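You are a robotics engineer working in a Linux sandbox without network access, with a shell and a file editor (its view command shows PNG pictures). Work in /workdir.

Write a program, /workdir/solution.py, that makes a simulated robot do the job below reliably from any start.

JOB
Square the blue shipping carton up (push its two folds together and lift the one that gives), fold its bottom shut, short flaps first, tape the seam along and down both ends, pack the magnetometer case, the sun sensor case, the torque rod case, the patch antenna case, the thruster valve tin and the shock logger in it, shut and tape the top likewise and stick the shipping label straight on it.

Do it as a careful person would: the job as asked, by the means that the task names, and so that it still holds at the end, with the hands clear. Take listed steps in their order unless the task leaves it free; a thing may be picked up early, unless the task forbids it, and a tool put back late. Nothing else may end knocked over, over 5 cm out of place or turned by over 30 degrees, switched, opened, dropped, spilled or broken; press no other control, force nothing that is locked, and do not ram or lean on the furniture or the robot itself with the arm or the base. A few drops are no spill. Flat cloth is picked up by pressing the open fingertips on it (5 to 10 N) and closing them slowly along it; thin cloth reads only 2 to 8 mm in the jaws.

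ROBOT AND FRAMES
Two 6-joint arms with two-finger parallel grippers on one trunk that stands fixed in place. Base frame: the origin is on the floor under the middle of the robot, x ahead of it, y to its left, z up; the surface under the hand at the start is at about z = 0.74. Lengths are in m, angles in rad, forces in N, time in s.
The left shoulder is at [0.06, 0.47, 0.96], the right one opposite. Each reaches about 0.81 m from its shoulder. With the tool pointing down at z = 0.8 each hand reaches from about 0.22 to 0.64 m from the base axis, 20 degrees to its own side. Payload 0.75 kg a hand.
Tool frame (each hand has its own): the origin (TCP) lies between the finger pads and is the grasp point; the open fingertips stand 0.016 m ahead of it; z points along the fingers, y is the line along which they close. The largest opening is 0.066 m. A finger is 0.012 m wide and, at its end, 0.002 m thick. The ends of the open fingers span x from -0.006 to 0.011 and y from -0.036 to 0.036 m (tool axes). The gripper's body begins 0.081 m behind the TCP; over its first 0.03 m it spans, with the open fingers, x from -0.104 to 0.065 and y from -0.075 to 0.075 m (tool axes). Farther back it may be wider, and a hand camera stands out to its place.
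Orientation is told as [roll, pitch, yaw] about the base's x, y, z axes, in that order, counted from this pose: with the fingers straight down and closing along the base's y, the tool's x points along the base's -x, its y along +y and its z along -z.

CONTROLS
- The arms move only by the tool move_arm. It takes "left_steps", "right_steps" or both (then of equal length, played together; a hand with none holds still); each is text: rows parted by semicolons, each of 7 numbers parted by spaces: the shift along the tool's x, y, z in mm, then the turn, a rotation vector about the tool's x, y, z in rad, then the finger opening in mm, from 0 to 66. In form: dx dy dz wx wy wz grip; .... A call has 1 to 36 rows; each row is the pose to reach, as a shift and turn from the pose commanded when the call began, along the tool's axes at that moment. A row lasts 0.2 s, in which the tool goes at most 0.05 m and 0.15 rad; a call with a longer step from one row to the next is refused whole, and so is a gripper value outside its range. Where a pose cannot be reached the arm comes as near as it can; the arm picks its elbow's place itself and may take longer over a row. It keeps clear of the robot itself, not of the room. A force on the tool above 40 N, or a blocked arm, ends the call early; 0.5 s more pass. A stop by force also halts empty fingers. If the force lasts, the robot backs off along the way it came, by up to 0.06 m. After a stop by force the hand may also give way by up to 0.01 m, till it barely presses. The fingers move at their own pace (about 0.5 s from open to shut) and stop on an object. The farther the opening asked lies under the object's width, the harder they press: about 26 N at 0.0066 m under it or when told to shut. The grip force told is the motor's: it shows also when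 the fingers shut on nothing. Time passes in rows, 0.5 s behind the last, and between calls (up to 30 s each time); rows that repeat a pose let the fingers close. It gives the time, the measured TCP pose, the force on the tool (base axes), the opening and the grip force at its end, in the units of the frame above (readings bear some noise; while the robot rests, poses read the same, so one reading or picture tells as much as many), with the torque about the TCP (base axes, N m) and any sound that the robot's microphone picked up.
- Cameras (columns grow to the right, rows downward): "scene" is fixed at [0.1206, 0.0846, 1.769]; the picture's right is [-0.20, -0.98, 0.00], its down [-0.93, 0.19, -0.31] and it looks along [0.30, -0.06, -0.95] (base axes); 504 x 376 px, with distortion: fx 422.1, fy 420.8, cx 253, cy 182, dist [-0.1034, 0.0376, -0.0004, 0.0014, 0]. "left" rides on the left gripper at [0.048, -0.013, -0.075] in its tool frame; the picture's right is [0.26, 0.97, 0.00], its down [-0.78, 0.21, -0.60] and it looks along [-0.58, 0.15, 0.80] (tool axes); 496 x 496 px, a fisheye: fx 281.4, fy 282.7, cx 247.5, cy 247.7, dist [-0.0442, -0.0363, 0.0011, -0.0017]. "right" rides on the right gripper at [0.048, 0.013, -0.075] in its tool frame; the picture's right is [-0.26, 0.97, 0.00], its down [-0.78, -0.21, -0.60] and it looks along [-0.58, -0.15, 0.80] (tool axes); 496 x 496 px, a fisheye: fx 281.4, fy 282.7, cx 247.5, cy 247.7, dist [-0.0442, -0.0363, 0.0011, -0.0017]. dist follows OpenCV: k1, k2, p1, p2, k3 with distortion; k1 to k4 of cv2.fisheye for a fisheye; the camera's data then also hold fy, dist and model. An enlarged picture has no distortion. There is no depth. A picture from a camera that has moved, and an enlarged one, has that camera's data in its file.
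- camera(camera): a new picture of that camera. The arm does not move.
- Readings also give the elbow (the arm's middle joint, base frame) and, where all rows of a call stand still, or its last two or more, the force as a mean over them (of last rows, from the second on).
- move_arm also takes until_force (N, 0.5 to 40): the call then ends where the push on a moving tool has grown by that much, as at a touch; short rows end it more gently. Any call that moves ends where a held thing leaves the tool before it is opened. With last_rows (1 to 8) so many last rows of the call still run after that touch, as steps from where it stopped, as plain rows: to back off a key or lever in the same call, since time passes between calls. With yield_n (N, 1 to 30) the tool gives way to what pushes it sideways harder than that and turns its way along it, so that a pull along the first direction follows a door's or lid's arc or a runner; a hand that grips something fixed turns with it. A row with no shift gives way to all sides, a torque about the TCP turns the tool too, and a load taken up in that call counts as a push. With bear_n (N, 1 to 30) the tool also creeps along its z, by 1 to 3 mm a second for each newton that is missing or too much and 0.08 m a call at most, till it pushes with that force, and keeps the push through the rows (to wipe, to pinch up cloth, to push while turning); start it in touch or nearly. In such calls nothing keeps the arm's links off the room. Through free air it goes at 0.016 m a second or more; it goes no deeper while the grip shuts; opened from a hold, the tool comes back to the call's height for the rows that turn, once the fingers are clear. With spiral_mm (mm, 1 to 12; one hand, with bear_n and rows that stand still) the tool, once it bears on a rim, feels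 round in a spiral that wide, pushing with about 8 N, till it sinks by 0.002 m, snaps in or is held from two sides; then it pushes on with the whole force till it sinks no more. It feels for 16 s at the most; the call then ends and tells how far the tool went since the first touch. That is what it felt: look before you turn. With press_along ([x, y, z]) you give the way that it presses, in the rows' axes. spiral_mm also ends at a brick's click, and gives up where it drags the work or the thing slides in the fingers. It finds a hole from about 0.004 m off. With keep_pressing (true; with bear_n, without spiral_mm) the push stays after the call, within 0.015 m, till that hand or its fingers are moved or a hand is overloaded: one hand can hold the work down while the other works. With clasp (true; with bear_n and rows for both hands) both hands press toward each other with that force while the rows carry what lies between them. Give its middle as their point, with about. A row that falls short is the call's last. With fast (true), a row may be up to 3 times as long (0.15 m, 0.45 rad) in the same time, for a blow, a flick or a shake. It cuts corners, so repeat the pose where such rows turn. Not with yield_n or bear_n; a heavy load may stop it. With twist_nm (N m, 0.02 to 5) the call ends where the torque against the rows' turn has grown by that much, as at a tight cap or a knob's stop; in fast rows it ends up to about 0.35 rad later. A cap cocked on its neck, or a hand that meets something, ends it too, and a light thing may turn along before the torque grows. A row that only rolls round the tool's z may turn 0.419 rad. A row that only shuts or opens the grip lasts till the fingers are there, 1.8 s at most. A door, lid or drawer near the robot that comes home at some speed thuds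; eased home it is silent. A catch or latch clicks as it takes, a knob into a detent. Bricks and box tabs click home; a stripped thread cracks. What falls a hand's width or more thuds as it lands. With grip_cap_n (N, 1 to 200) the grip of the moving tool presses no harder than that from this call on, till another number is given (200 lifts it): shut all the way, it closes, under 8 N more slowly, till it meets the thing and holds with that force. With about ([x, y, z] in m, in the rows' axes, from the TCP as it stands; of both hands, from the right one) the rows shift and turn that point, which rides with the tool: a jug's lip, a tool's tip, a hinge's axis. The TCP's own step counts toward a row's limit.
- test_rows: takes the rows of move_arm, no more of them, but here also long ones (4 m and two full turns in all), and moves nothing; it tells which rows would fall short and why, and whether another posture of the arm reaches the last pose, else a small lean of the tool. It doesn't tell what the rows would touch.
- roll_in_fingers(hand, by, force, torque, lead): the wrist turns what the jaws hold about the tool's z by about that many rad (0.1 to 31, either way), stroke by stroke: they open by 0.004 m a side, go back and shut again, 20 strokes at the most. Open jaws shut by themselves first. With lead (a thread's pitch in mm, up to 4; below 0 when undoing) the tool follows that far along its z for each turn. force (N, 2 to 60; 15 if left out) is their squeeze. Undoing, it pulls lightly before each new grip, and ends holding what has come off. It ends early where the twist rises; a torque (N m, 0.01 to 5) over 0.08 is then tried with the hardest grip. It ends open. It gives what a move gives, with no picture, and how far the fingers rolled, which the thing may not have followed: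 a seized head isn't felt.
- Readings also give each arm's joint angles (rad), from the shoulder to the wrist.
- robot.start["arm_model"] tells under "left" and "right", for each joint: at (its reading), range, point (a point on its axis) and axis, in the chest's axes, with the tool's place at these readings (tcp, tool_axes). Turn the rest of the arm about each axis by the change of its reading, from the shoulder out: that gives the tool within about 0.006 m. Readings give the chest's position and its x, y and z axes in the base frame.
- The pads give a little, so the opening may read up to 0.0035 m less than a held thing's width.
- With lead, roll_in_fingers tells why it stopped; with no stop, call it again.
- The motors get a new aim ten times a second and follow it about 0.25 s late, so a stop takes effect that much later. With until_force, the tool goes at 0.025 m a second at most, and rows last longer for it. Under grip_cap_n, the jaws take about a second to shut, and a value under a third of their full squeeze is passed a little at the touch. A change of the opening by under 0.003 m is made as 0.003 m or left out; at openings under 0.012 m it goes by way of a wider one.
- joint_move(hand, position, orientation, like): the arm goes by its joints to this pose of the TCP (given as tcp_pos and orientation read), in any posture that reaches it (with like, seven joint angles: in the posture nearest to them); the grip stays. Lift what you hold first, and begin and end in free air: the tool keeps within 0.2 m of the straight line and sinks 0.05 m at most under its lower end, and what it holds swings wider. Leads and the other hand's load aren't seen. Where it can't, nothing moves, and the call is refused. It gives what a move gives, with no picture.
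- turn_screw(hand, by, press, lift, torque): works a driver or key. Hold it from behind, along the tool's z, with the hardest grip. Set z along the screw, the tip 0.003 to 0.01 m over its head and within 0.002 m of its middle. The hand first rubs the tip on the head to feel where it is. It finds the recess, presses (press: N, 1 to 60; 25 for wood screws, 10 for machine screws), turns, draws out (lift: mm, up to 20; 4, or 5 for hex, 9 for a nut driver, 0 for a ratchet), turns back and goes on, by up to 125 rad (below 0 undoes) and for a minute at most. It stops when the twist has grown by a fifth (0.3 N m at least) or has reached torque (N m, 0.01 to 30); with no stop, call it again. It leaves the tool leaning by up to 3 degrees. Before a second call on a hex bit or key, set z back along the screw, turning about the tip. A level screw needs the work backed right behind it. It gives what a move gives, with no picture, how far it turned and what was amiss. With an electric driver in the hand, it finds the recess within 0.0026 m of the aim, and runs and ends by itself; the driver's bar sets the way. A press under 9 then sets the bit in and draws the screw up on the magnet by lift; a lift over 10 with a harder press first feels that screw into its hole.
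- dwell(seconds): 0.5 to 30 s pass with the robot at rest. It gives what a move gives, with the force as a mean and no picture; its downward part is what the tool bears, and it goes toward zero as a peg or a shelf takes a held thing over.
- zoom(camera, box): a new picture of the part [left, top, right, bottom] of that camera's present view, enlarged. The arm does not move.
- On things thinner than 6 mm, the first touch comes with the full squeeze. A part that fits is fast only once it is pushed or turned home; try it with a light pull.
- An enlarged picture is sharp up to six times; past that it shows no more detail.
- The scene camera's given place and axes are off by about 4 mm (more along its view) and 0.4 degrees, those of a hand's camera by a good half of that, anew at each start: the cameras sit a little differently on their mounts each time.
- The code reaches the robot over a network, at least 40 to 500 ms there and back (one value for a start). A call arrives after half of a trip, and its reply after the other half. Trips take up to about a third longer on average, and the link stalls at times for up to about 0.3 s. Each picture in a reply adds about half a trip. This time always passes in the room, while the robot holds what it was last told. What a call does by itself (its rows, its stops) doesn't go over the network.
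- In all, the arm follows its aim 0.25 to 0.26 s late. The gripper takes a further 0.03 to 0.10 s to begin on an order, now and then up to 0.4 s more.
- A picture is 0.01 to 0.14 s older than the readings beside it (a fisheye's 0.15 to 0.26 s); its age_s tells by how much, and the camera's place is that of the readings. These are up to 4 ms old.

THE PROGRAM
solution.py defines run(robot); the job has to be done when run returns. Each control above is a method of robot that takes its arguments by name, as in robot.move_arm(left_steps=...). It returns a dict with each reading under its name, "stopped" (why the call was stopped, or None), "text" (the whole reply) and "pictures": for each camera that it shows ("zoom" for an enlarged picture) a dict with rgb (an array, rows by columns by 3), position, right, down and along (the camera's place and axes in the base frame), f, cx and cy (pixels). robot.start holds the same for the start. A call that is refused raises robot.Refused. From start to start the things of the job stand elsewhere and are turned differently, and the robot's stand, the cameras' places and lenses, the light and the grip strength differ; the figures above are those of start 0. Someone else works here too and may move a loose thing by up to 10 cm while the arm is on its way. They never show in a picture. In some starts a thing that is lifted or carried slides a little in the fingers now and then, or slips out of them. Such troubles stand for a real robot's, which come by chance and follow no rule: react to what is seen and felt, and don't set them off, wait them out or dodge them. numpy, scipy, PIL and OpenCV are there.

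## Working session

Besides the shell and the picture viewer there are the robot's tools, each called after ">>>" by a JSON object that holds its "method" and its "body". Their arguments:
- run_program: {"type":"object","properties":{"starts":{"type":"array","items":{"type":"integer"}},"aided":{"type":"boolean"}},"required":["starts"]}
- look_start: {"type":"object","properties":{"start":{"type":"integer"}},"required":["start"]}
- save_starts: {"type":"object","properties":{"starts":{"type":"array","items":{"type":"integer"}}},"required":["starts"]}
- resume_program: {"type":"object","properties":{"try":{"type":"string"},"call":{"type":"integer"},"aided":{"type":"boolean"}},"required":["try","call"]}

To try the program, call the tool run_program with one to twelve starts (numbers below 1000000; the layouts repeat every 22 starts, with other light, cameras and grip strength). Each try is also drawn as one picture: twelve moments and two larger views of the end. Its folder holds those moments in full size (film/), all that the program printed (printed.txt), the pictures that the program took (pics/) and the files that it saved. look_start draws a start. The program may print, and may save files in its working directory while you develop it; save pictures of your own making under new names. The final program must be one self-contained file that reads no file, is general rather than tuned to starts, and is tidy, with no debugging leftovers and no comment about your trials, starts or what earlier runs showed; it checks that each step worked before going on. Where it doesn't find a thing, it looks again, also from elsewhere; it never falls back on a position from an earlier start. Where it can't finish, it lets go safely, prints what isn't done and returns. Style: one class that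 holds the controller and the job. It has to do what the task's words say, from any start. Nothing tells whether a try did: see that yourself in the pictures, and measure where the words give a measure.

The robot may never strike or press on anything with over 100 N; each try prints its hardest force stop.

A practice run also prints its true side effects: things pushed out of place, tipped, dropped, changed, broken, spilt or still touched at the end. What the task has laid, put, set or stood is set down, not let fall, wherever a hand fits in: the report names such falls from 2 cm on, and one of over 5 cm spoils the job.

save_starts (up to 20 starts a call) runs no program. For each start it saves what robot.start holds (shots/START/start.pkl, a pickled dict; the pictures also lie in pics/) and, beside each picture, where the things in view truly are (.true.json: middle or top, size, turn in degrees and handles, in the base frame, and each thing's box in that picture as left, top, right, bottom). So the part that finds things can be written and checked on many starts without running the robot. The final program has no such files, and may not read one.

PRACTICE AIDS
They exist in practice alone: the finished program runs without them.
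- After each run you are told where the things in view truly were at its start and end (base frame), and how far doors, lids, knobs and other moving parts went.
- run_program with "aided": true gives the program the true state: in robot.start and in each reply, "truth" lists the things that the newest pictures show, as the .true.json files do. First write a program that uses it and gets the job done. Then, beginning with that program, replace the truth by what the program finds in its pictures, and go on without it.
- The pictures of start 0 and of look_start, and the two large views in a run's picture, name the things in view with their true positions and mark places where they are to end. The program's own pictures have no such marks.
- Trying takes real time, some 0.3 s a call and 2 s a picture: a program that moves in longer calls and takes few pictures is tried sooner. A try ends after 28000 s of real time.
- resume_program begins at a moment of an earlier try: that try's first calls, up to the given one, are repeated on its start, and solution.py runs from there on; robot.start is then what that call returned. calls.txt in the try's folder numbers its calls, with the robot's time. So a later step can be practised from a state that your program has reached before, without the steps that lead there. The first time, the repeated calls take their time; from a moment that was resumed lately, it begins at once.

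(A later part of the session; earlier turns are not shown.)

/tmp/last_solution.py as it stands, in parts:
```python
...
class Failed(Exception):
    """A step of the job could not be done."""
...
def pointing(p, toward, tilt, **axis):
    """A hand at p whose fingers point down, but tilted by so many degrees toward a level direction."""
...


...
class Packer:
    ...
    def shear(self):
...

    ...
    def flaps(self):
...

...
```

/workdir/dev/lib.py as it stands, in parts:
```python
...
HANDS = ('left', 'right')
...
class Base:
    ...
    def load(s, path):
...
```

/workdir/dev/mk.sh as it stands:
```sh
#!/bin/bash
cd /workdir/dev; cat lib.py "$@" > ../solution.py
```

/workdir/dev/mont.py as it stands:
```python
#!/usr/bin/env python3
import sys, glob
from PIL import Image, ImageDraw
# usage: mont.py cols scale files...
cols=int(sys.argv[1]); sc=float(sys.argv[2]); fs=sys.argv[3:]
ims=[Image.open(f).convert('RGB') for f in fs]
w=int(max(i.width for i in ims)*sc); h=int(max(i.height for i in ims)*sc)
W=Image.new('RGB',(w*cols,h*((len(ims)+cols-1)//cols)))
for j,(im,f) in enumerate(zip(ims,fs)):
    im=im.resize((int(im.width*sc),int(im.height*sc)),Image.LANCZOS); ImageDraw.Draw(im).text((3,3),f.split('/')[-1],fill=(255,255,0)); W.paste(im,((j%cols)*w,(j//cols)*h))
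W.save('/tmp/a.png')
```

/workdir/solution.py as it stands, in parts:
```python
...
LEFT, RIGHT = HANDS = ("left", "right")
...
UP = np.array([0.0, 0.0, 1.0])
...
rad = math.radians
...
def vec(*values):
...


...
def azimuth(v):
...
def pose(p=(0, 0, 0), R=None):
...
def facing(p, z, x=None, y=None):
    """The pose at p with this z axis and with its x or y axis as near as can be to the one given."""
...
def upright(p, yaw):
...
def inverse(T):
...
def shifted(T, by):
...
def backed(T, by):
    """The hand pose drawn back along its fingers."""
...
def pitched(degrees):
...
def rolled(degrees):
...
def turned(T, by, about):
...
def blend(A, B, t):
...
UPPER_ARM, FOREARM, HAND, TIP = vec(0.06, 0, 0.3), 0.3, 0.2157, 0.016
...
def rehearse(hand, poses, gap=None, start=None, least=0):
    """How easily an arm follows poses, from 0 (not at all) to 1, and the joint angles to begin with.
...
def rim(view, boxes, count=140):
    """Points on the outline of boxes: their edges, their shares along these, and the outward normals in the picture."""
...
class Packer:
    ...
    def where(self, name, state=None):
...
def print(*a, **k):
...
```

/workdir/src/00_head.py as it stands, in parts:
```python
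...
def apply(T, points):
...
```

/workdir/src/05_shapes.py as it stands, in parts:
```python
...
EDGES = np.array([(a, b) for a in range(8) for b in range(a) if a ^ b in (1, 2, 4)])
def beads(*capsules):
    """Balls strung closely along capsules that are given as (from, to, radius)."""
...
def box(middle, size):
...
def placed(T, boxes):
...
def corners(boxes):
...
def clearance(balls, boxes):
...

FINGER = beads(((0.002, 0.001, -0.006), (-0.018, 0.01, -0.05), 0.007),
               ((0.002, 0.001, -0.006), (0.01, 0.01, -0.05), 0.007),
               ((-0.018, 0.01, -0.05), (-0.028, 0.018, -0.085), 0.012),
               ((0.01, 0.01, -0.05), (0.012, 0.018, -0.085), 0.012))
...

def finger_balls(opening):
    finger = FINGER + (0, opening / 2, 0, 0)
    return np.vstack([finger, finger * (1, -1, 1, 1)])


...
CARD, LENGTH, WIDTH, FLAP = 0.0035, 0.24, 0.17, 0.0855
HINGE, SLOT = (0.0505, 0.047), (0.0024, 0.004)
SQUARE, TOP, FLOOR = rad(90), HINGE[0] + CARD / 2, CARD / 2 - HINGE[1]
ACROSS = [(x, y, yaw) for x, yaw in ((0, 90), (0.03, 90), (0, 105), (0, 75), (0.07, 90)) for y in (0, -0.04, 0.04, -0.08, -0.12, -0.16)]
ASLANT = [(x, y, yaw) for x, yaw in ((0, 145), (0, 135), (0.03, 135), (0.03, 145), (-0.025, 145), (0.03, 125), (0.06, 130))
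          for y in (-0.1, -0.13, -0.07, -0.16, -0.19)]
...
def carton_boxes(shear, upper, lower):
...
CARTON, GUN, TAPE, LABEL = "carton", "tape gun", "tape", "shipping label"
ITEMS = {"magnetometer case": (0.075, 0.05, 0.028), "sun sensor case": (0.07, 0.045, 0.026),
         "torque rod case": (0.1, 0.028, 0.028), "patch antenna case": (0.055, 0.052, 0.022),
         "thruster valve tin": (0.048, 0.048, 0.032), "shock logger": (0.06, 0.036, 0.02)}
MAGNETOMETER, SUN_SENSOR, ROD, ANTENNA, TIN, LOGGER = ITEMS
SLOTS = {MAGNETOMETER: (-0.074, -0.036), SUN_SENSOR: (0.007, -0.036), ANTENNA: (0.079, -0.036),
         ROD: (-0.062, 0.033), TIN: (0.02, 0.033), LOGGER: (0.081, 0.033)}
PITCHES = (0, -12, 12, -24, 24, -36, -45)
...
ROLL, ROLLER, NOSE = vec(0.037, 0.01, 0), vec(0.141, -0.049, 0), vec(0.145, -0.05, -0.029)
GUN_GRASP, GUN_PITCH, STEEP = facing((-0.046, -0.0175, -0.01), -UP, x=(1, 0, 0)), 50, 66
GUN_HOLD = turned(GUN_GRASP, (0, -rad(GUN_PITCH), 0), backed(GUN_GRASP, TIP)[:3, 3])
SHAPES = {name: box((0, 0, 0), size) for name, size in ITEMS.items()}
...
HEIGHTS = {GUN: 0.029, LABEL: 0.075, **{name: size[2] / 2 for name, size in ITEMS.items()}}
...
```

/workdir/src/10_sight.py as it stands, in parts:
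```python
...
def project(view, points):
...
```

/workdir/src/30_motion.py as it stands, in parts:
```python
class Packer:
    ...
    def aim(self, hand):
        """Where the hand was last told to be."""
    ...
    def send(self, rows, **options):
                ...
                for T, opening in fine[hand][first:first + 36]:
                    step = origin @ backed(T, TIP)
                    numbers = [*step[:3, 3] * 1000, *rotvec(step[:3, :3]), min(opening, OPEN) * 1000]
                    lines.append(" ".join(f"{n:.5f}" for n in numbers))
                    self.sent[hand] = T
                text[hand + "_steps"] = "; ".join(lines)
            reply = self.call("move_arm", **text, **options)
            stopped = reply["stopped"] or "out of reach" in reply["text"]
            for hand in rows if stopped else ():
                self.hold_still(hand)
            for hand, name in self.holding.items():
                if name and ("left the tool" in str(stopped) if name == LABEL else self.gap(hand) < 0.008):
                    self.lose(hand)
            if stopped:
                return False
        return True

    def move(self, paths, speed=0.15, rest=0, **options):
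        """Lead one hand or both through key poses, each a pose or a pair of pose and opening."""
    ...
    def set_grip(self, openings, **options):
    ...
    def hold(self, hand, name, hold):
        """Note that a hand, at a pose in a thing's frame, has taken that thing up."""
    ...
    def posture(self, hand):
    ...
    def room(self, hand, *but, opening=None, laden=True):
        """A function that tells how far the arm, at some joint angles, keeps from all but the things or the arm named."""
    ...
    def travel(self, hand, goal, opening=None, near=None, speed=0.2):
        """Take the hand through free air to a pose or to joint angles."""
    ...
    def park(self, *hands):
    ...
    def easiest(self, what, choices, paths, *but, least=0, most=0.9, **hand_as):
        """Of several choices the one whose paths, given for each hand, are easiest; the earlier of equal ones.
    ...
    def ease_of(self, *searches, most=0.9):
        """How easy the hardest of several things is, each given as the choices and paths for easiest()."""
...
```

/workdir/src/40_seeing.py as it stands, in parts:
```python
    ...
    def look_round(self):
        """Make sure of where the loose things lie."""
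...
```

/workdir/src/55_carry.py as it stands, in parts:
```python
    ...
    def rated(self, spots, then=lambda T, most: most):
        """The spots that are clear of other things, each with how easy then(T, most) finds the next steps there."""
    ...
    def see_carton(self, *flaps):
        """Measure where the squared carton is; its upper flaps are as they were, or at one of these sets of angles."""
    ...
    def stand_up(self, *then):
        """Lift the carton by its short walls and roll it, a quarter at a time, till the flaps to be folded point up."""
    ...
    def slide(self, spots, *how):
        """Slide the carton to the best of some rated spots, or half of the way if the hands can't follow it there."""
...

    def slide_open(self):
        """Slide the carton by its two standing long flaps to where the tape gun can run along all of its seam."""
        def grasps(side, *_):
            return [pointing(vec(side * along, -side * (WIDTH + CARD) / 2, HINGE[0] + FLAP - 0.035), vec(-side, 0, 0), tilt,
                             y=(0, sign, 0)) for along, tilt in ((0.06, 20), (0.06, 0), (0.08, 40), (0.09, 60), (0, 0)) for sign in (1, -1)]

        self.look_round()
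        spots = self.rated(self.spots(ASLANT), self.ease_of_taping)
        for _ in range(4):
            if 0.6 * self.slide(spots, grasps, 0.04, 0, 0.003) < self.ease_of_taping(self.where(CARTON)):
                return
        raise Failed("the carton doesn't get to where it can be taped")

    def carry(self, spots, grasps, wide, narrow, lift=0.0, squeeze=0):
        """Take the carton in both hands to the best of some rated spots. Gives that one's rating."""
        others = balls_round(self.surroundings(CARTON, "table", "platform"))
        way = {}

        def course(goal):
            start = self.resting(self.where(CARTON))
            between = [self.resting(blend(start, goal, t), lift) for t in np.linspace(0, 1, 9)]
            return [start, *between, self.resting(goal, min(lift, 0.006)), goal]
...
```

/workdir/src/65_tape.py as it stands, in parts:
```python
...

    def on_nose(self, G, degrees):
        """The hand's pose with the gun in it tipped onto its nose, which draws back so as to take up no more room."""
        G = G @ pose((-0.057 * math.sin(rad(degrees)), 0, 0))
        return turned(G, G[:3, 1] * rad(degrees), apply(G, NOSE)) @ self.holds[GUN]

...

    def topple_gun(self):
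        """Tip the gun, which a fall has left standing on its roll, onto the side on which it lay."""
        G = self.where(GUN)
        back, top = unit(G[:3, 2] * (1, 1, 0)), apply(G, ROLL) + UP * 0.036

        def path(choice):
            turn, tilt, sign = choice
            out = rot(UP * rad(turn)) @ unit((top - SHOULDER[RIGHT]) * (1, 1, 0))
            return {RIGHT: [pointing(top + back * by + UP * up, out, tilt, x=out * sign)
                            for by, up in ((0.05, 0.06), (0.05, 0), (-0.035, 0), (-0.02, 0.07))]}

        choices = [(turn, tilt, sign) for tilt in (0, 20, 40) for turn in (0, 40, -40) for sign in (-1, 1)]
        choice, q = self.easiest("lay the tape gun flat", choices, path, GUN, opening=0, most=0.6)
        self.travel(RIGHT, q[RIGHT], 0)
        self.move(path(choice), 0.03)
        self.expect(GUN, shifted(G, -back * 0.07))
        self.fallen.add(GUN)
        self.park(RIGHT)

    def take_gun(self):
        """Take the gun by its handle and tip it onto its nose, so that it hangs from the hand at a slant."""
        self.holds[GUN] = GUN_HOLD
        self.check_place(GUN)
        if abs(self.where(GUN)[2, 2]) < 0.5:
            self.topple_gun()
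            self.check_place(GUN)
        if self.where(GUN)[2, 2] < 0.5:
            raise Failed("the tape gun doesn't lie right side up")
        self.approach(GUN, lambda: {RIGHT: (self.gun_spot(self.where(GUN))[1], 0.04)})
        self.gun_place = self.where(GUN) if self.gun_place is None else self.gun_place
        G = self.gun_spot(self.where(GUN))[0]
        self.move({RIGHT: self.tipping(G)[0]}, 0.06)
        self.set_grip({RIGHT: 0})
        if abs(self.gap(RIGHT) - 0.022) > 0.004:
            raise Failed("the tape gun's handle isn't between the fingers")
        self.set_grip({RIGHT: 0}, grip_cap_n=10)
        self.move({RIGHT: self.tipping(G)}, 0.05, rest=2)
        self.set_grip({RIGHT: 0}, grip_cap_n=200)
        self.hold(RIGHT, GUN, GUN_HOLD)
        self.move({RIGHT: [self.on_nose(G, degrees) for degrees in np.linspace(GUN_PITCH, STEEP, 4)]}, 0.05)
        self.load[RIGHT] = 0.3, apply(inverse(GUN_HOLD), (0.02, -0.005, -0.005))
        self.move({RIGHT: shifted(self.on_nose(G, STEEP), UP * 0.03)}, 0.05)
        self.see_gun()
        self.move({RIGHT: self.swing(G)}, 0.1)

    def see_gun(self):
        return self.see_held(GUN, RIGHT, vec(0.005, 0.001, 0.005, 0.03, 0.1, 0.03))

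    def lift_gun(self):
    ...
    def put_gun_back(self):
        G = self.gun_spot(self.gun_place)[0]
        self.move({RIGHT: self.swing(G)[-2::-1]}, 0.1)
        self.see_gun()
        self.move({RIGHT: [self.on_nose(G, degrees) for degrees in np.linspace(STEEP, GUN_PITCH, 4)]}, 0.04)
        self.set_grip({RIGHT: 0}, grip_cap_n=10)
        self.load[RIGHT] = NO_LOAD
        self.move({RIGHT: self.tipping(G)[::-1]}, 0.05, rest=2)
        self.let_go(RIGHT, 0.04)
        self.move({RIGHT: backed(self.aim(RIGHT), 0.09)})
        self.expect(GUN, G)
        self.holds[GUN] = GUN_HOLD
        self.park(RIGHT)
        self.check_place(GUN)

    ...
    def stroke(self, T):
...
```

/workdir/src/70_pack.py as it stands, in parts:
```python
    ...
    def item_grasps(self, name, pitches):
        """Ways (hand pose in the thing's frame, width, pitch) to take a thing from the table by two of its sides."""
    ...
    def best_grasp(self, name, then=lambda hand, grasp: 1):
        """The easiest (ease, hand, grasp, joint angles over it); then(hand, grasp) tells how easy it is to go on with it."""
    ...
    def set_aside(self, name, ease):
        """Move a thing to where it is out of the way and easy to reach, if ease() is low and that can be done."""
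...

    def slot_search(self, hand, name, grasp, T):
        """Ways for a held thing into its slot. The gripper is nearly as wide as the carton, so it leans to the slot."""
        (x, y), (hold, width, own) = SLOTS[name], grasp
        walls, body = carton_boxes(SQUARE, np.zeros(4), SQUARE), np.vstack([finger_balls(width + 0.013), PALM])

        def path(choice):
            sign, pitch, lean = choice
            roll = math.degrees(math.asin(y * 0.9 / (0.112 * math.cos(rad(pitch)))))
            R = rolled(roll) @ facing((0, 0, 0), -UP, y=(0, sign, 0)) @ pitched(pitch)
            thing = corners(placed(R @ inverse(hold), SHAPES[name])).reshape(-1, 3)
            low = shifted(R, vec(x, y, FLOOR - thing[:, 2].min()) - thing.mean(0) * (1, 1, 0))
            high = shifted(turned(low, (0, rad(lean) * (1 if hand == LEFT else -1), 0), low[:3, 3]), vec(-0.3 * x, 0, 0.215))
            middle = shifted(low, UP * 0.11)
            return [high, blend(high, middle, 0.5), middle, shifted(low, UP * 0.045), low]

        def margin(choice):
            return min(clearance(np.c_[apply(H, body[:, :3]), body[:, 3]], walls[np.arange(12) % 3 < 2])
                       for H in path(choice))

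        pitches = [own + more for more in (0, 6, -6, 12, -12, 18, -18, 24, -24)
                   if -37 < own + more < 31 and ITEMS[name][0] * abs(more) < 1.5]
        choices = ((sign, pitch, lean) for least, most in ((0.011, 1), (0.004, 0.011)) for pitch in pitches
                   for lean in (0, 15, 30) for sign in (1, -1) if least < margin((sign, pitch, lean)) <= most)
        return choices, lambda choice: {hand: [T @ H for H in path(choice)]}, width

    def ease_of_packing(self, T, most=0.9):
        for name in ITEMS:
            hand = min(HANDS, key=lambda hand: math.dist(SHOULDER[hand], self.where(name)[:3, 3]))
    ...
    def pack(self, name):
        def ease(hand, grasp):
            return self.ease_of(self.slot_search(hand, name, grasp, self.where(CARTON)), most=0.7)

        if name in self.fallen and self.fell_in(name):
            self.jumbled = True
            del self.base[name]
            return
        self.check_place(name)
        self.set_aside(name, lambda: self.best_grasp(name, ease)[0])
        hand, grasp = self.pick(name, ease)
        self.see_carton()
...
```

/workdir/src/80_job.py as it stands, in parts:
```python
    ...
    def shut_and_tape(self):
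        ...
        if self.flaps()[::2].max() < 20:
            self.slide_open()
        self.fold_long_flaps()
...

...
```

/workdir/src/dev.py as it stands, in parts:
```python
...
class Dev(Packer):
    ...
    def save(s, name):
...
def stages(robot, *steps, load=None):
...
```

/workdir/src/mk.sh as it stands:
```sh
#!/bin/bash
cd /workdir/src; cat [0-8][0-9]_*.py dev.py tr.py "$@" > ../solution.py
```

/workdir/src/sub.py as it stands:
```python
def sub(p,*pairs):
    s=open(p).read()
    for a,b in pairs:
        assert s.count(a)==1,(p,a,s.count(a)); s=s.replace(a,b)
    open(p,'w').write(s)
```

View /tmp/a.png

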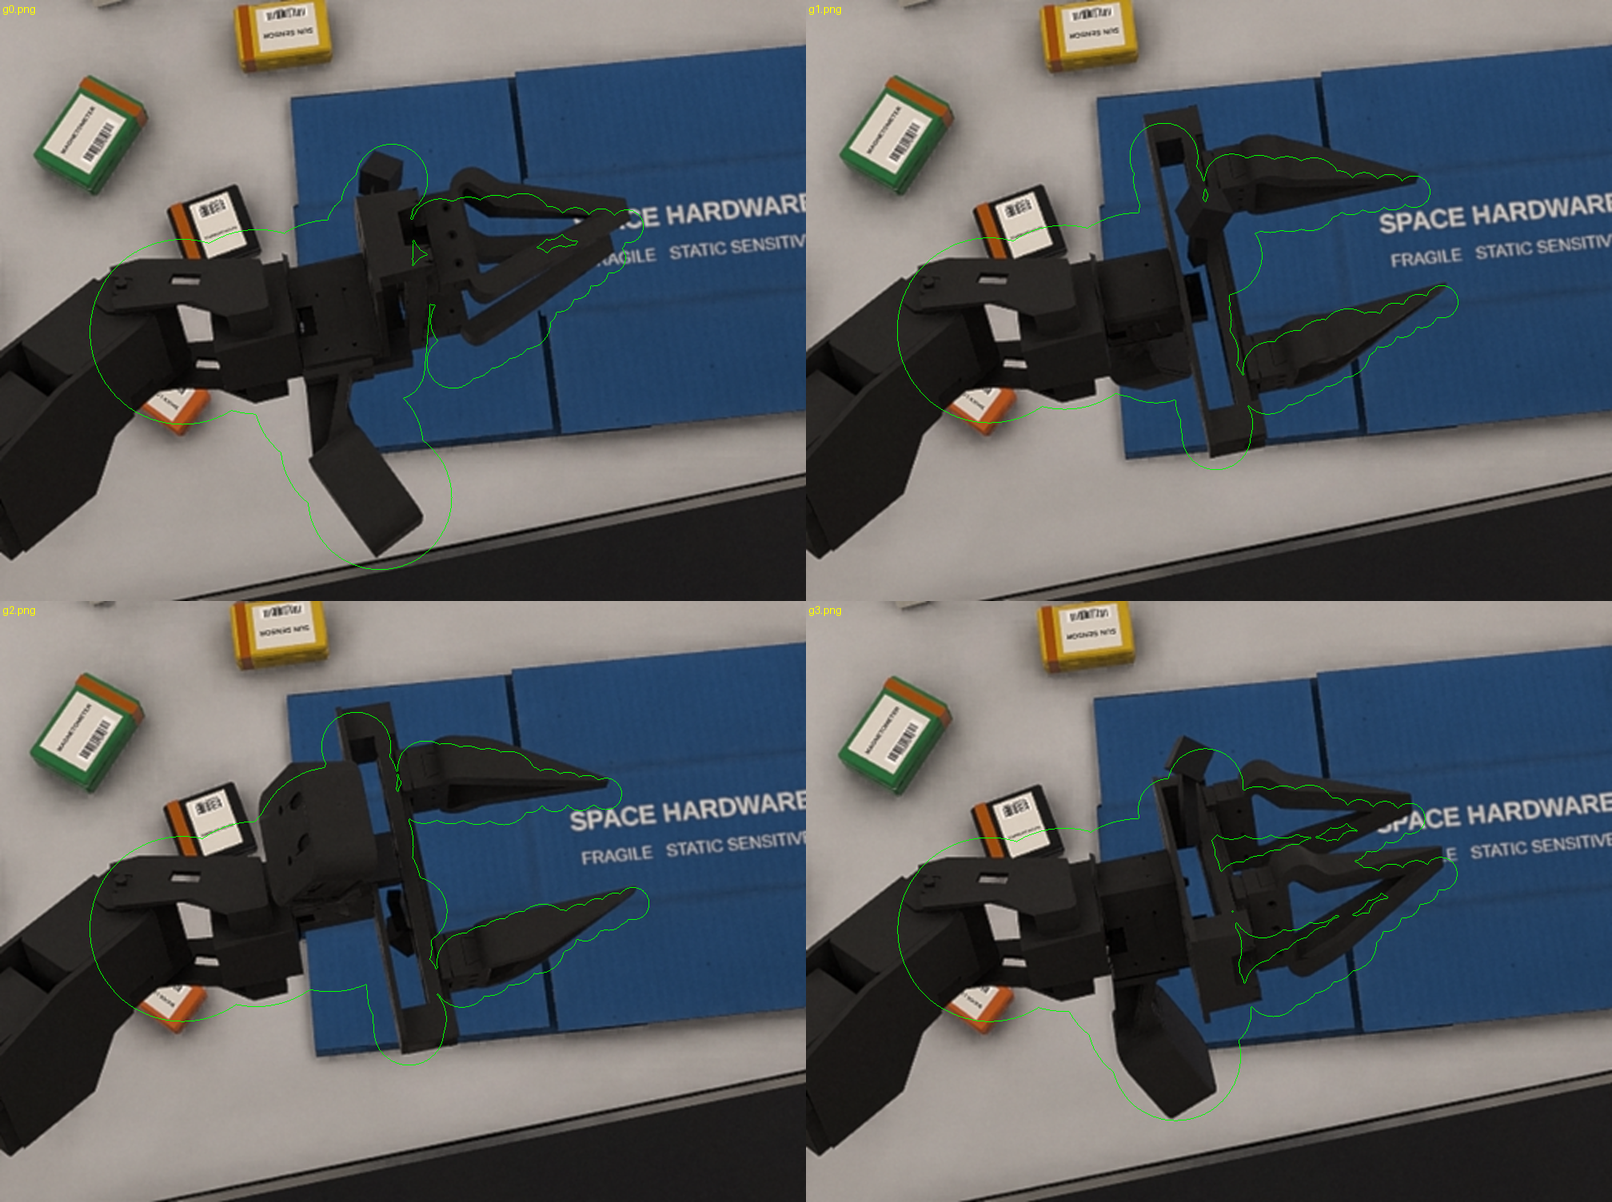

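```bash
cd /workdir/src; cat > /tmp/ov2.py <<'E'
import pickle, numpy as np
exec(open('/workdir/src/00_head.py').read()); exec(open('/workdir/src/05_shapes.py').read()); exec(open('/workdir/src/10_sight.py').read())
from PIL import Image
V=pickle.load(open('/workdir/runs/101_start0/views.pkl','rb'))
# space carving, per-view image shift found from the fingertips
for i,v in enumerate(V):
    k=3; im=cv2.resize(v['rgb'],None,fx=k,fy=k,interpolation=cv2.INTER_CUBIC); im=np.uint8(255*(im/255.)**0.55)
    s=1 if v['hand']=='left' else -1
    def px(p): return tuple(int(x) for x in np.round((project(v,apply(v['H'],p))+0.5)*k-0.5))
    B=np.vstack([box((0,0,-0.1075),(0.036,0.15,0.021))])
    for a,b in corners(B)[:,EDGES].reshape(-1,2,3): cv2.line(im,px(a),px(b),(0,255,0),1)
    for y in (-1,1):
        cv2.line(im,px((-0.006,y*(v['gap']/2+0.001),0)),px((0.006,y*(v['gap']/2+0.001),0)),(255,0,0),1)
        for x in (-1,1): cv2.circle(im,px((x*0.027,y*(v['gap']/2+0.02),-0.072)),3,(255,255,0),-1)
    cv2.circle(im,px((0.048,-0.013*s,-0.091)),4,(255,0,255),-1)
    c=np.array(px((0,0,-0.08))); Image.fromarray(im[max(c[1]-370,0):c[1]+430, c[0]-330:c[0]+370]).save(f'/tmp/g{i}.png')
E
python3 /tmp/ov2.py; python3 /workdir/dev/mont.py 3 0.8 /tmp/g0.png /tmp/g1.png /tmp/g2.png /tmp/g3.png /tmp/g5.png /tmp/g6.png
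```

```text
(no output)
```

View /tmp/a.png

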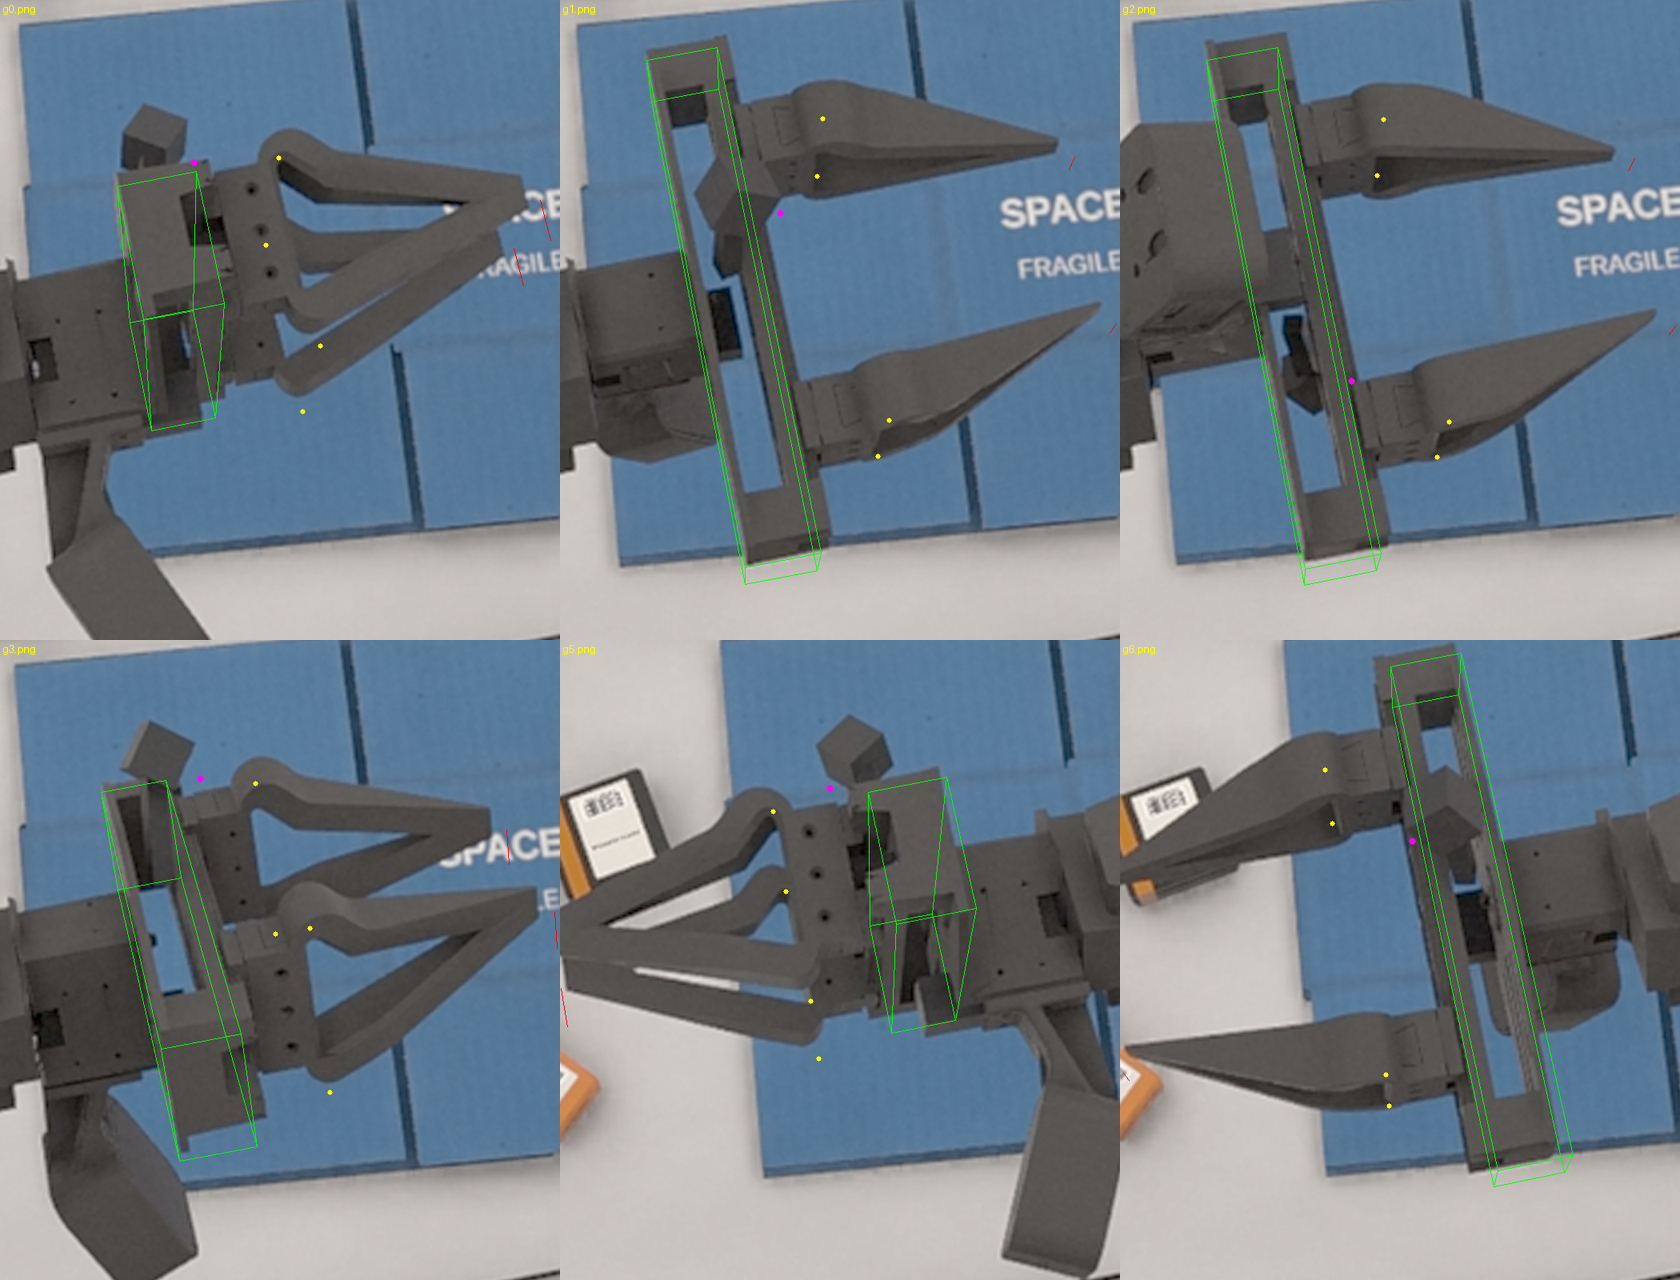

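```bash
cd /workdir/runs; grep -h "STOP" 09[0-9]_*/log.txt 100_*/log.txt | grep -i "left the" | sed 's/\[ *[-0-9. ]*\]//g' | cut -c1-220 | head -30; grep -h "STOP" 100_start0/log.txt | cut -c1-330
```

```text
 t=530 STOP stopped in row 32 (right hand): the held thing left the tool; the commanded pose is now the measured | l  e F g40.0 | r  e F g0.0/21
 t=565 STOP stopped in row 10 (right hand): the held thing left the tool; the commanded pose is now the measured | l  e F g40.0 | r  e F g0.0/26
 t=1050 STOP stopped in row 6 (left hand): the held thing left the tool; the commanded pose is now the measured o | l  e F g0.0/20 | r  e F g59.9
 t=1241 STOP stopped in row 16 (right hand): the held thing left the tool; the commanded pose is now the measured | l  e F g66.1 | r  e F g4.2
 t=106 STOP stopped in row 7 (left hand): the held thing left the tool; the commanded pose is now the measured o | l  e F g0.0/20 | r  e F g65.9
 t=924 STOP stopped in row 7 (left hand): the held thing left the tool; the commanded pose is now the measured o | l  e F g0.0/23 | r  e F g59.9
 t=1054 STOP stopped in row 1 (left hand): the held thing left the tool; the commanded pose is now the measured o | l  e F g0.0/26 | r  e F g61.9
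[411] t=1050 STOP stopped in row 6 (left hand): the held thing left the tool; the commanded pose is now the measured o | l [0.328 0.21  0.777] e[  1  -2 -29] F[0 0 1] g0.0/20 | r [ 0.15  -0.61   1.048] e[0 1 5] F[1 0 0] g59.9
[484] t=1241 STOP stopped in row 16 (right hand): the held thing left the tool; the commanded pose is now the measured | l [ 0.31  -0.061  0.848] e[ 15 -11  38] F[-2 -1  7] g66.1 | r [ 0.385 -0.435  0.848] e[-33 -15 -45] F[0 0 0] g4.2
```

```bash
cd /workdir/src; cat > /tmp/e1.py <<'E'
import sys; sys.path.insert(0,'/workdir/src')
from sub import sub
s=open('05_shapes.py').read()
a=s.index('FINGER = beads'); b=s.index('def finger_balls')
s=s[:a]+'''FINGER = beads(*[((0, 0.001, -0.006), (side * 0.013, 0.009, -0.045), 0.007) for side in (-1, 1)],
               *[((side * 0.017, 0.013, -0.064), (side * 0.01, 0.012, -0.085), 0.012) for side in (-1, 1)])
RAIL = corners(box((0, 0, -0.107), (0.035, 0.148, 0.021)))[0]
PALM = np.vstack([np.c_[RAIL, [0.001] * 8],
                  beads(*[((x, -0.063, -0.107), (x, 0.063, -0.107), 0.012) for x in (-0.007, 0.007)],
                        ((0, 0, -0.135), (0, 0, -0.2), 0.037), ((-0.04, 0, -0.145), (-0.084, 0, -0.13), 0.029),
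                        ((0.055, -0.016, -0.102), (0.055, 0.016, -0.102), 0.014))])


'''+s[b:]
s=s.replace("ROD: (-0.062, 0.033), TIN: (0.02, 0.033), LOGGER: (0.081, 0.033)}","ROD: (-0.062, 0.028), TIN: (0.02, 0.033), LOGGER: (0.081, 0.03)}")
s=s.replace("GUN_GRASP, GUN_PITCH, STEEP = facing((-0.046, -0.0175, -0.01), -UP, x=(1, 0, 0)), 50, 66","GUN_GRASP, GUN_PITCH = facing((-0.046, -0.0175, -0.01), -UP, x=(1, 0, 0)), 50")
open('05_shapes.py','w').write(s)
sub('30_motion.py',('''            for hand in rows if stopped else ():
''','''            for hand in HANDS if reply["stopped"] else rows if stopped else ():
'''))
s=open('70_pack.py').read()
a=s.index('    def slot_search'); b=s.index('        pitches = [own + more')
s=s[:a]+'''    def slot_search(self, hand, name, grasp, T):
        """Ways for a held thing into its slot.

        The gripper's rail is nearly as wide as the carton. So the hand leans to the slot, and keeps each end of the
        rail away from its flap while that end passes the rim.
        """
        (x, y), (hold, width, own) = SLOTS[name], grasp
        ends = carton_boxes(SQUARE, np.zeros(4), SQUARE)[[3, 4, 9, 10]]
        body = np.vstack([finger_balls(width + 0.013), PALM])

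        def path(choice):
            sign, pitch, lean = choice
            roll = math.degrees(math.asin(y / (0.112 * math.cos(rad(pitch)))))
            R = rolled(roll) @ facing((0, 0, 0), -UP, y=(0, sign, 0)) @ pitched(pitch)
            thing = corners(placed(R @ inverse(hold), SHAPES[name])).reshape(-1, 3)
            low = shifted(R, vec(x, y, FLOOR - thing[:, 2].min()) - thing.mean(0) * (1, 1, 0))
            to_rim = HINGE[0] + FLAP - np.sort(apply(low, RAIL)[:, 2].reshape(2, 2, 2).min(axis=(0, 2)))
            first, second = [shifted(low, (0, aside * np.sign(y), up))
                             for aside, up in zip((0.005, -0.008), to_rim + (-0.005, 0.008))]
            high = turned(first, (0, rad(lean) * (1 if hand == LEFT else -1), 0), first[:3, 3])
            high = shifted(high, (-0.3 * x, 0, 0.215 - to_rim[0]))
            return [high, blend(high, first, 0.5), first, second, shifted(low, UP * 0.04), low]

        def margin(choice):
            return min(clearance(np.c_[apply(H, body[:, :3]), body[:, 3]], ends) for H in path(choice))

'''+s[b:]
open('70_pack.py','w').write(s)

s=open('65_tape.py').read()
a=s.index('    def on_nose'); b=s.index('    def topple_gun')
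s=s[:a]+'''    def slant(self):
        """By how many degrees the gun dips in a hand that points straight down."""
        return math.degrees(math.asin(self.holds[GUN][0, 2]))

    def on_nose(self, G, degrees):
        """The hand's pose with the gun in it tipped onto its nose, which draws back so as to take up no more room."""
        G = G @ pose((-0.057 * math.sin(rad(degrees)), 0, 0))
        return turned(G, G[:3, 1] * rad(degrees), apply(G, NOSE)) @ self.holds[GUN]

    def tipping(self, G):
        """The hand's poses while the gun, loose between the pads, turns from lying flat to how it is held."""
        T = self.on_nose(G, self.slant())
        pads = [backed(self.on_nose(G, degrees), TIP)[:3, 3] for degrees in np.linspace(0, self.slant(), 7)]
        return [shifted(T, p - pads[-1]) for p in pads]

    def raising(self, G):
        """The hand's poses from there on until the gun hangs over its place: steeply, or it would slip round."""
        poses = [self.on_nose(G, degrees) for degrees in np.linspace(self.slant(), min(self.slant() + 16, 70), 4)]
        return poses + [shifted(poses[-1], UP * 0.03 - G[:3, 0] * 0.01)]

    def gun_spot(self, G):
        """The gun's pose, turned a little if the wrist's stop is in the way there, and joint angles over its handle."""
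        def path(G):
            T = self.tipping(G)[0]
            return {RIGHT: [backed(T, 0.09), T, self.raising(G)[-1]]}

        choices = [turned(G, UP * rad(turn), (G @ GUN_GRASP)[:3, 3]) for turn in (0, 4, -4, 8, -8, 12, -12, 16, -16)]
        G, q = self.easiest("reach the tape gun", choices, path, GUN, "table", opening=0.04, most=0.4, laden=False)
        return G, q[RIGHT]

    def swing(self, goal):
        """Take the hand to a pose, turning the hanging gun round in free air near the right shoulder."""
        start = self.aim(RIGHT)
        first, last = [azimuth(T[:3, 1]) + SQUARE for T in (start, goal)]

        def path(choice):
            place, pitch, way = choice
            hands = [upright(place, yaw) @ pitched(pitch) @ pose(R=GUN_HOLD[:3, :3])
                     for yaw in first + np.linspace(0, way * (way * (last - first) % (2 * math.pi)), 7)]
            near, far = [shifted(blend(end, T, 0.3), UP * 0.5 * (place[2] - end[2, 3]))
                         for end, T in ((start, hands[0]), (goal, hands[-1]))]
            return [near, *hands, far, goal]

        places = (0.38, -0.47, 1.01), (0.33, -0.5, 1.01), (0.4, -0.56, 1.01), (0.36, -0.45, 1.1)
        gap, best = self.room(RIGHT), (0, None)
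        for choice in itertools.product(places, (72, 62), (1, -1)):
            ease = rehearse(RIGHT, [start, *path(choice)], gap, self.posture(RIGHT), best[0])[0]
            best = (ease * 1.05, choice) if ease > best[0] else best
        if best[0]:
            self.move({RIGHT: path(best[1])}, 0.1)
        else:
            self.travel(RIGHT, goal, near=self.posture(RIGHT), speed=0.1)

'''+s[b:]
open('65_tape.py','w').write(s)
sub('65_tape.py',('''        self.set_grip({RIGHT: 0}, grip_cap_n=10)
        self.move({RIGHT: self.tipping(G)}, 0.05, rest=2)
        self.set_grip({RIGHT: 0}, grip_cap_n=200)
        self.hold(RIGHT, GUN, GUN_HOLD)
        self.move({RIGHT: [self.on_nose(G, degrees) for degrees in np.linspace(GUN_PITCH, STEEP, 4)]}, 0.05)
        self.load[RIGHT] = 0.3, apply(inverse(GUN_HOLD), (0.02, -0.005, -0.005))
        self.move({RIGHT: shifted(self.on_nose(G, STEEP), UP * 0.03)}, 0.05)
        self.see_gun()
        self.move({RIGHT: self.swing(G)}, 0.1)
''','''        self.hold(RIGHT, GUN, GUN_HOLD)
        self.set_grip({RIGHT: 0}, grip_cap_n=10)
        self.move({RIGHT: self.tipping(G)}, 0.05, rest=2)
        self.set_grip({RIGHT: 0}, grip_cap_n=200)
        self.move({RIGHT: self.raising(G)[:-1]}, 0.05)
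        self.load[RIGHT] = 0.3, apply(inverse(GUN_HOLD), (0.02, -0.005, -0.005))
        self.move({RIGHT: self.raising(G)[-1]}, 0.05)
        self.see_gun()
        self.swing(self.stroke(self.where(CARTON))[0])
'''),('''        self.move({RIGHT: self.swing(G)[-2::-1]}, 0.1)
        self.see_gun()
        self.move({RIGHT: [self.on_nose(G, degrees) for degrees in np.linspace(STEEP, GUN_PITCH, 4)]}, 0.04)
''','''        self.swing(self.raising(G)[-1])
        self.see_gun()
        self.move({RIGHT: self.raising(G)[-2::-1]}, 0.04)
'''))
E
python3 /tmp/e1.py; ./mk.sh y.py; cat > /tmp/t.py <<'E'
exec(open('/workdir/solution.py').read())
print(GUN_HOLD, math.degrees(math.asin(GUN_HOLD[0,2])), len(FINGER), len(PALM))
E
python3 /tmp/t.py; rm -f log.txt; cd /tmp/dry && python3 /tmp/t.py; cat /workdir/src/tr.py
```

```text
[[ 0.643  0.     0.766 -0.034]
 [ 0.    -1.     0.    -0.018]
 [ 0.766  0.    -0.643 -0.004]
 [ 0.     0.     0.     1.   ]] 50.0 16 42
def traced(fn, p=(0.4, -0.05, 0.85), split=0):
    def go(s):
        s.quiet = 0; m = s.move
        def mv(paths, *a, **k):
            n = max(len(v) if isinstance(v, list) else 0 for v in paths.values())
            for i in range(0, n, split) if split and n > split else [None]:
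                r = m(paths if i is None else {h: v[i:i + split] for h, v in paths.items()}, *a, **k)
                s.shot(f'm{s.n:03d}' if getattr(s, 'pics', 0) else None, SCENE, p, 0.25); s.told('     ')
                if not r: break
            return r
        s.move = mv
        try: fn(s)
        finally: del s.move
    go.__name__ = getattr(fn, '__name__', 'go')
    return go
def q(s): s.quiet = 1
def pics(s): s.pics = 1
```

```bash
cd /workdir/src; cat > z.py <<'E'
def run(robot):
    def go(s):
        s.park(*HANDS); T = s.where(CARTON); print('carton', T[:3, 3], math.degrees(azimuth(T[:3, 0])))
        for name in ITEMS:
            s.base[name] = s.base[LOGGER] @ pose((0,0,HEIGHTS[name]-HEIGHTS[LOGGER])); 
            for hand in HANDS:
                print(name, hand, [round(float(s.ease_of(s.slot_search(hand, name, next(s.item_grasps(name, [p])), T))), 2) for p in PITCHES])
            if name != LOGGER: del s.base[name]
    stages(robot, go, load='s12')
E
./mk.sh z.py; for n in 6 9 13; do ./dry.py $n | grep -v "easiest\|checkp" | tail -16; done
```

```text
from /workdir/runs/100_start6/s12.pkl
== go
carton [ 0.424 -0.013  0.792] 101.20008199703611
magnetometer case left [0.0, 0.67, 0.67, 0.81, 0.66, 0.68, 0.79]
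magnetometer case right [0.89, 0.29, 0.76, 0.27, 0.82, 0.26, 0.11]
sun sensor case left [0.87, 0.77, 0.73, 0.9, 0.0, 0.9, 0.0]
sun sensor case right [0.87, 0.9, 0.9, 0.9, 0.0, 0.9, 0.0]
torque rod case left [0.0, 0.0, 0.11, 0.63, 0.44, 0.59, 0.59]
torque rod case right [0.1, 0.0, 0.0, 0.0, 0.0, 0.0, 0.0]
patch antenna case left [0.42, 0.0, 0.4, 0.0, 0.39, 0.0, 0.0]
patch antenna case right [0.82, 0.9, 0.9, 0.84, 0.75, 0.81, 0.9]
thruster valve tin left [0.68, 0.63, 0.77, 0.75, 0.0, 0.85, 0.0]
thruster valve tin right [0.61, 0.7, 0.0, 0.63, 0.0, 0.65, 0.71]
shock logger left [0.0, 0.0, 0.0, 0.0, 0.0, 0.0, 0.0]
shock logger right [0.0, 0.34, 0.18, 0.32, 0.16, 0.29, 0.26]
dry end 6 10.3
from /workdir/runs/100_start9/s12.pkl
== go
carton [0.387 0.043 0.792] 87.81548367343251
magnetometer case left [0.9, 0.9, 0.9, 0.8, 0.8, 0.86, 0.9]
magnetometer case right [0.26, 0.0, 0.23, 0.0, 0.21, 0.0, 0.0]
sun sensor case left [0.87, 0.9, 0.9, 0.9, 0.0, 0.9, 0.0]
sun sensor case right [0.9, 0.9, 0.35, 0.82, 0.0, 0.9, 0.0]
torque rod case left [0.7, 0.0, 0.9, 0.88, 0.88, 0.9, 0.9]
torque rod case right [0.0, 0.0, 0.0, 0.0, 0.0, 0.0, 0.0]
patch antenna case left [0.9, 0.67, 0.9, 0.74, 0.75, 0.72, 0.68]
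patch antenna case right [0.22, 0.73, 0.56, 0.73, 0.57, 0.66, 0.69]
thruster valve tin left [0.67, 0.75, 0.82, 0.89, 0.89, 0.9, 0.0]
thruster valve tin right [0.58, 0.69, 0.0, 0.62, 0.0, 0.65, 0.75]
shock logger left [0.78, 0.0, 0.74, 0.0, 0.82, 0.0, 0.26]
shock logger right [0.0, 0.21, 0.0, 0.2, 0.0, 0.17, 0.0]
dry end 9 6.2
from /workdir/runs/100_start13/s12.pkl
== go
carton [ 0.396 -0.028  0.792] 101.89744147635898
magnetometer case left [0.0, 0.7, 0.66, 0.85, 0.63, 0.71, 0.82]
magnetometer case right [0.9, 0.79, 0.9, 0.74, 0.83, 0.75, 0.64]
sun sensor case left [0.86, 0.76, 0.78, 0.9, 0.0, 0.9, 0.0]
sun sensor case right [0.86, 0.9, 0.9, 0.9, 0.0, 0.9, 0.0]
torque rod case left [0.0, 0.0, 0.25, 0.72, 0.54, 0.67, 0.68]
torque rod case right [0.83, 0.0, 0.61, 0.15, 0.78, 0.13, 0.0]
patch antenna case left [0.47, 0.0, 0.45, 0.0, 0.44, 0.0, 0.0]
patch antenna case right [0.9, 0.9, 0.9, 0.83, 0.74, 0.8, 0.9]
thruster valve tin left [0.67, 0.63, 0.82, 0.74, 0.0, 0.9, 0.0]
thruster valve tin right [0.72, 0.78, 0.78, 0.74, 0.55, 0.85, 0.86]
shock logger left [0.0, 0.0, 0.0, 0.0, 0.0, 0.0, 0.0]
shock logger right [0.59, 0.79, 0.71, 0.76, 0.68, 0.67, 0.74]
dry end 13 7.000000000000001
```

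```bash
cd /workdir/src; cat > /tmp/e1.py <<'E'
import sys; sys.path.insert(0,'/workdir/src')
from sub import sub
s=open('55_carry.py').read()
a=s.index('    def slide_open'); b=s.index('    def carry(')
s=s[:a]+'''    def slide_open(self, places, ease):
        """Slide the carton by its two standing long flaps to the one of some places where it is easiest to go on."""
        def grasps(side, *_):
            over_short_flap = ((0.08, 40), (0.09, 60)) if self.flaps()[1::2].min() > 76 else ()
            return [pointing(vec(side * along, -side * (WIDTH + CARD) / 2, HINGE[0] + FLAP - 0.035), vec(-side, 0, 0), tilt,
                             y=(0, sign, 0)) for along, tilt in ((0.06, 20), (0.06, 0), *over_short_flap, (0, 0)) for sign in (1, -1)]

        self.look_round()
        spots = self.rated(self.spots(places), ease)
        for _ in range(4):
            if 0.6 * self.slide(spots, grasps, 0.04, 0, 0.003) < ease(self.where(CARTON)):
                return
        raise Failed("the carton doesn't get to where it is needed")

'''+s[b:]
open('55_carry.py','w').write(s)
sub('80_job.py',('self.slide_open()','self.slide_open(ASLANT, self.ease_of_taping)'))
sub('70_pack.py',('''        for name in ITEMS:
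            hand = min(''','''        for name in filter(self.base.__contains__, ITEMS):
            hand = min('''),
('''        self.set_aside(name, lambda: self.best_grasp(name, ease)[0])
''','''        if self.best_grasp(name, ease)[0] < 0.3:
            self.see_carton()
            if self.ease_of_packing(self.where(CARTON)) < 0.3:
                self.park(*HANDS)
                self.slide_open(ACROSS, self.ease_of_packing)
            self.set_aside(name, lambda: self.best_grasp(name, ease)[0])
'''))
E
python3 /tmp/e1.py
cat > z.py <<'E'
def run(robot):
    def go(s):
        s.pack(LOGGER)
    stages(robot, go, load='s12')
E
./mk.sh z.py; for n in 6 9 13; do ./dry.py $n | grep -v "checkp" | cut -c1-200 | tail -12; done
cat > z.py <<'E'
def run(robot):
    def go(s):
        T = s.where(CARTON); print(T, s.shear(), s.edge); print({n: s.where(n)[:2,3] for n in s.base}); print(s.fixtures['board'][0,0])
        s.stand_up()
    stages(robot, go, load='s3')
E
./mk.sh z.py; WHYS=3 WHY=8 ./dry.py 7 | cut -c1-250 | tail -40
```

```text
from /workdir/runs/100_start6/s12.pkl
== go
  easiest take the shock logger ['T', 0.036, -45] {'l': (0.98, [0.4, 0.1, 2.7, 1.6, -0.8, -0.4])}
  easiest hold the carton T {'l': (0.97, [-0.6, 0.6, 1.0, -0.2, 1.3, -2.4])}
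  easiest hold the carton T {'r': (0.99, [0.8, 0.3, 1.6, 0.3, 1.1, -1.1])}
  easiest take the shock logger ['T', 0.036, 0] {'l': (0.97, [-0.3, 0.1, 2.2, 0.0, 0.8, -2.5])}
  easiest pack the shock logger [-1, 24, 15] {'l': (0.99, [-0.9, 0.6, 1.0, -0.1, 1.9, 0.7])}
dry end 6 77.5
from /workdir/runs/100_start9/s12.pkl
== go
  easiest take the shock logger ['T', 0.036, 12] {'l': (0.77, [-0.4, 0.5, 1.6, -0.3, 1.2, -0.3])}
  easiest pack the shock logger [-1, 24, 30] {'l': (0.73, [-0.8, 0.5, 1.1, -0.2, 1.7, 0.9])}
dry end 9 31.4
from /workdir/runs/100_start13/s12.pkl
== go
  easiest take the shock logger ['T', 0.036, -45] {'l': (0.84, [-0.2, 0.9, 1.0, -0.7, 1.6, 2.2])}
  easiest hold the carton T {'l': (0.97, [-0.7, 0.6, 1.1, -0.2, 1.2, -2.4])}
  easiest hold the carton T {'r': (0.99, [0.8, 0.2, 1.7, 0.3, 1.1, -1.1])}
  easiest take the shock logger ['T', 0.036, 12] {'l': (0.99, [-0.4, 0.6, 1.4, -0.2, 1.2, -1.2])}
  easiest pack the shock logger [-1, 24, 15] {'l': (0.99, [-0.9, 0.6, 1.0, -0.1, 1.9, 0.7])}
dry end 13 71.2
from /workdir/runs/100_start7/s3.pkl
== go
[[-0.556  0.    -0.831  0.464]
 [ 0.831  0.    -0.556 -0.032]
 [ 0.    -1.     0.     0.828]
 [ 0.     0.     0.     1.   ]] 1.576260865686695 0.2440000000000001
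{'carton': array([ 0.464, -0.032]), 'magnetometer case': array([0.315, 0.266]), 'sun sensor case': array([0.558, 0.354]), 'torque rod case': array([0.56 , 0.221]), 'patch antenna case': array([0.651, 0.178]), 'thruster valve tin': array([0.361, 0.472
[0.817 0.014 0.911]
   why T right 
   why T right 
   why T right 
   why T right 
   why T right 
   why T right 
   why T right 
   why T right 
   why T right 
   why T right 
   why T right 
   why T right 
   why T right 
   why T right 
   why T right 
   why T right 
   why T right 
   why T right 
Traceback (most recent call last):
  File "<string>", line 2160, in stages
  File "<string>", line 2214, in go
  File "<string>", line 1250, in stand_up
  File "<string>", line 1272, in slide_lying
  File "<string>", line 1258, in slide
  File "<string>", line 1341, in carry
  File "<string>", line 1061, in approach
  File "<string>", line 1330, in plan
Failed: there is no way to move the carton

dry end 7 0.5
```

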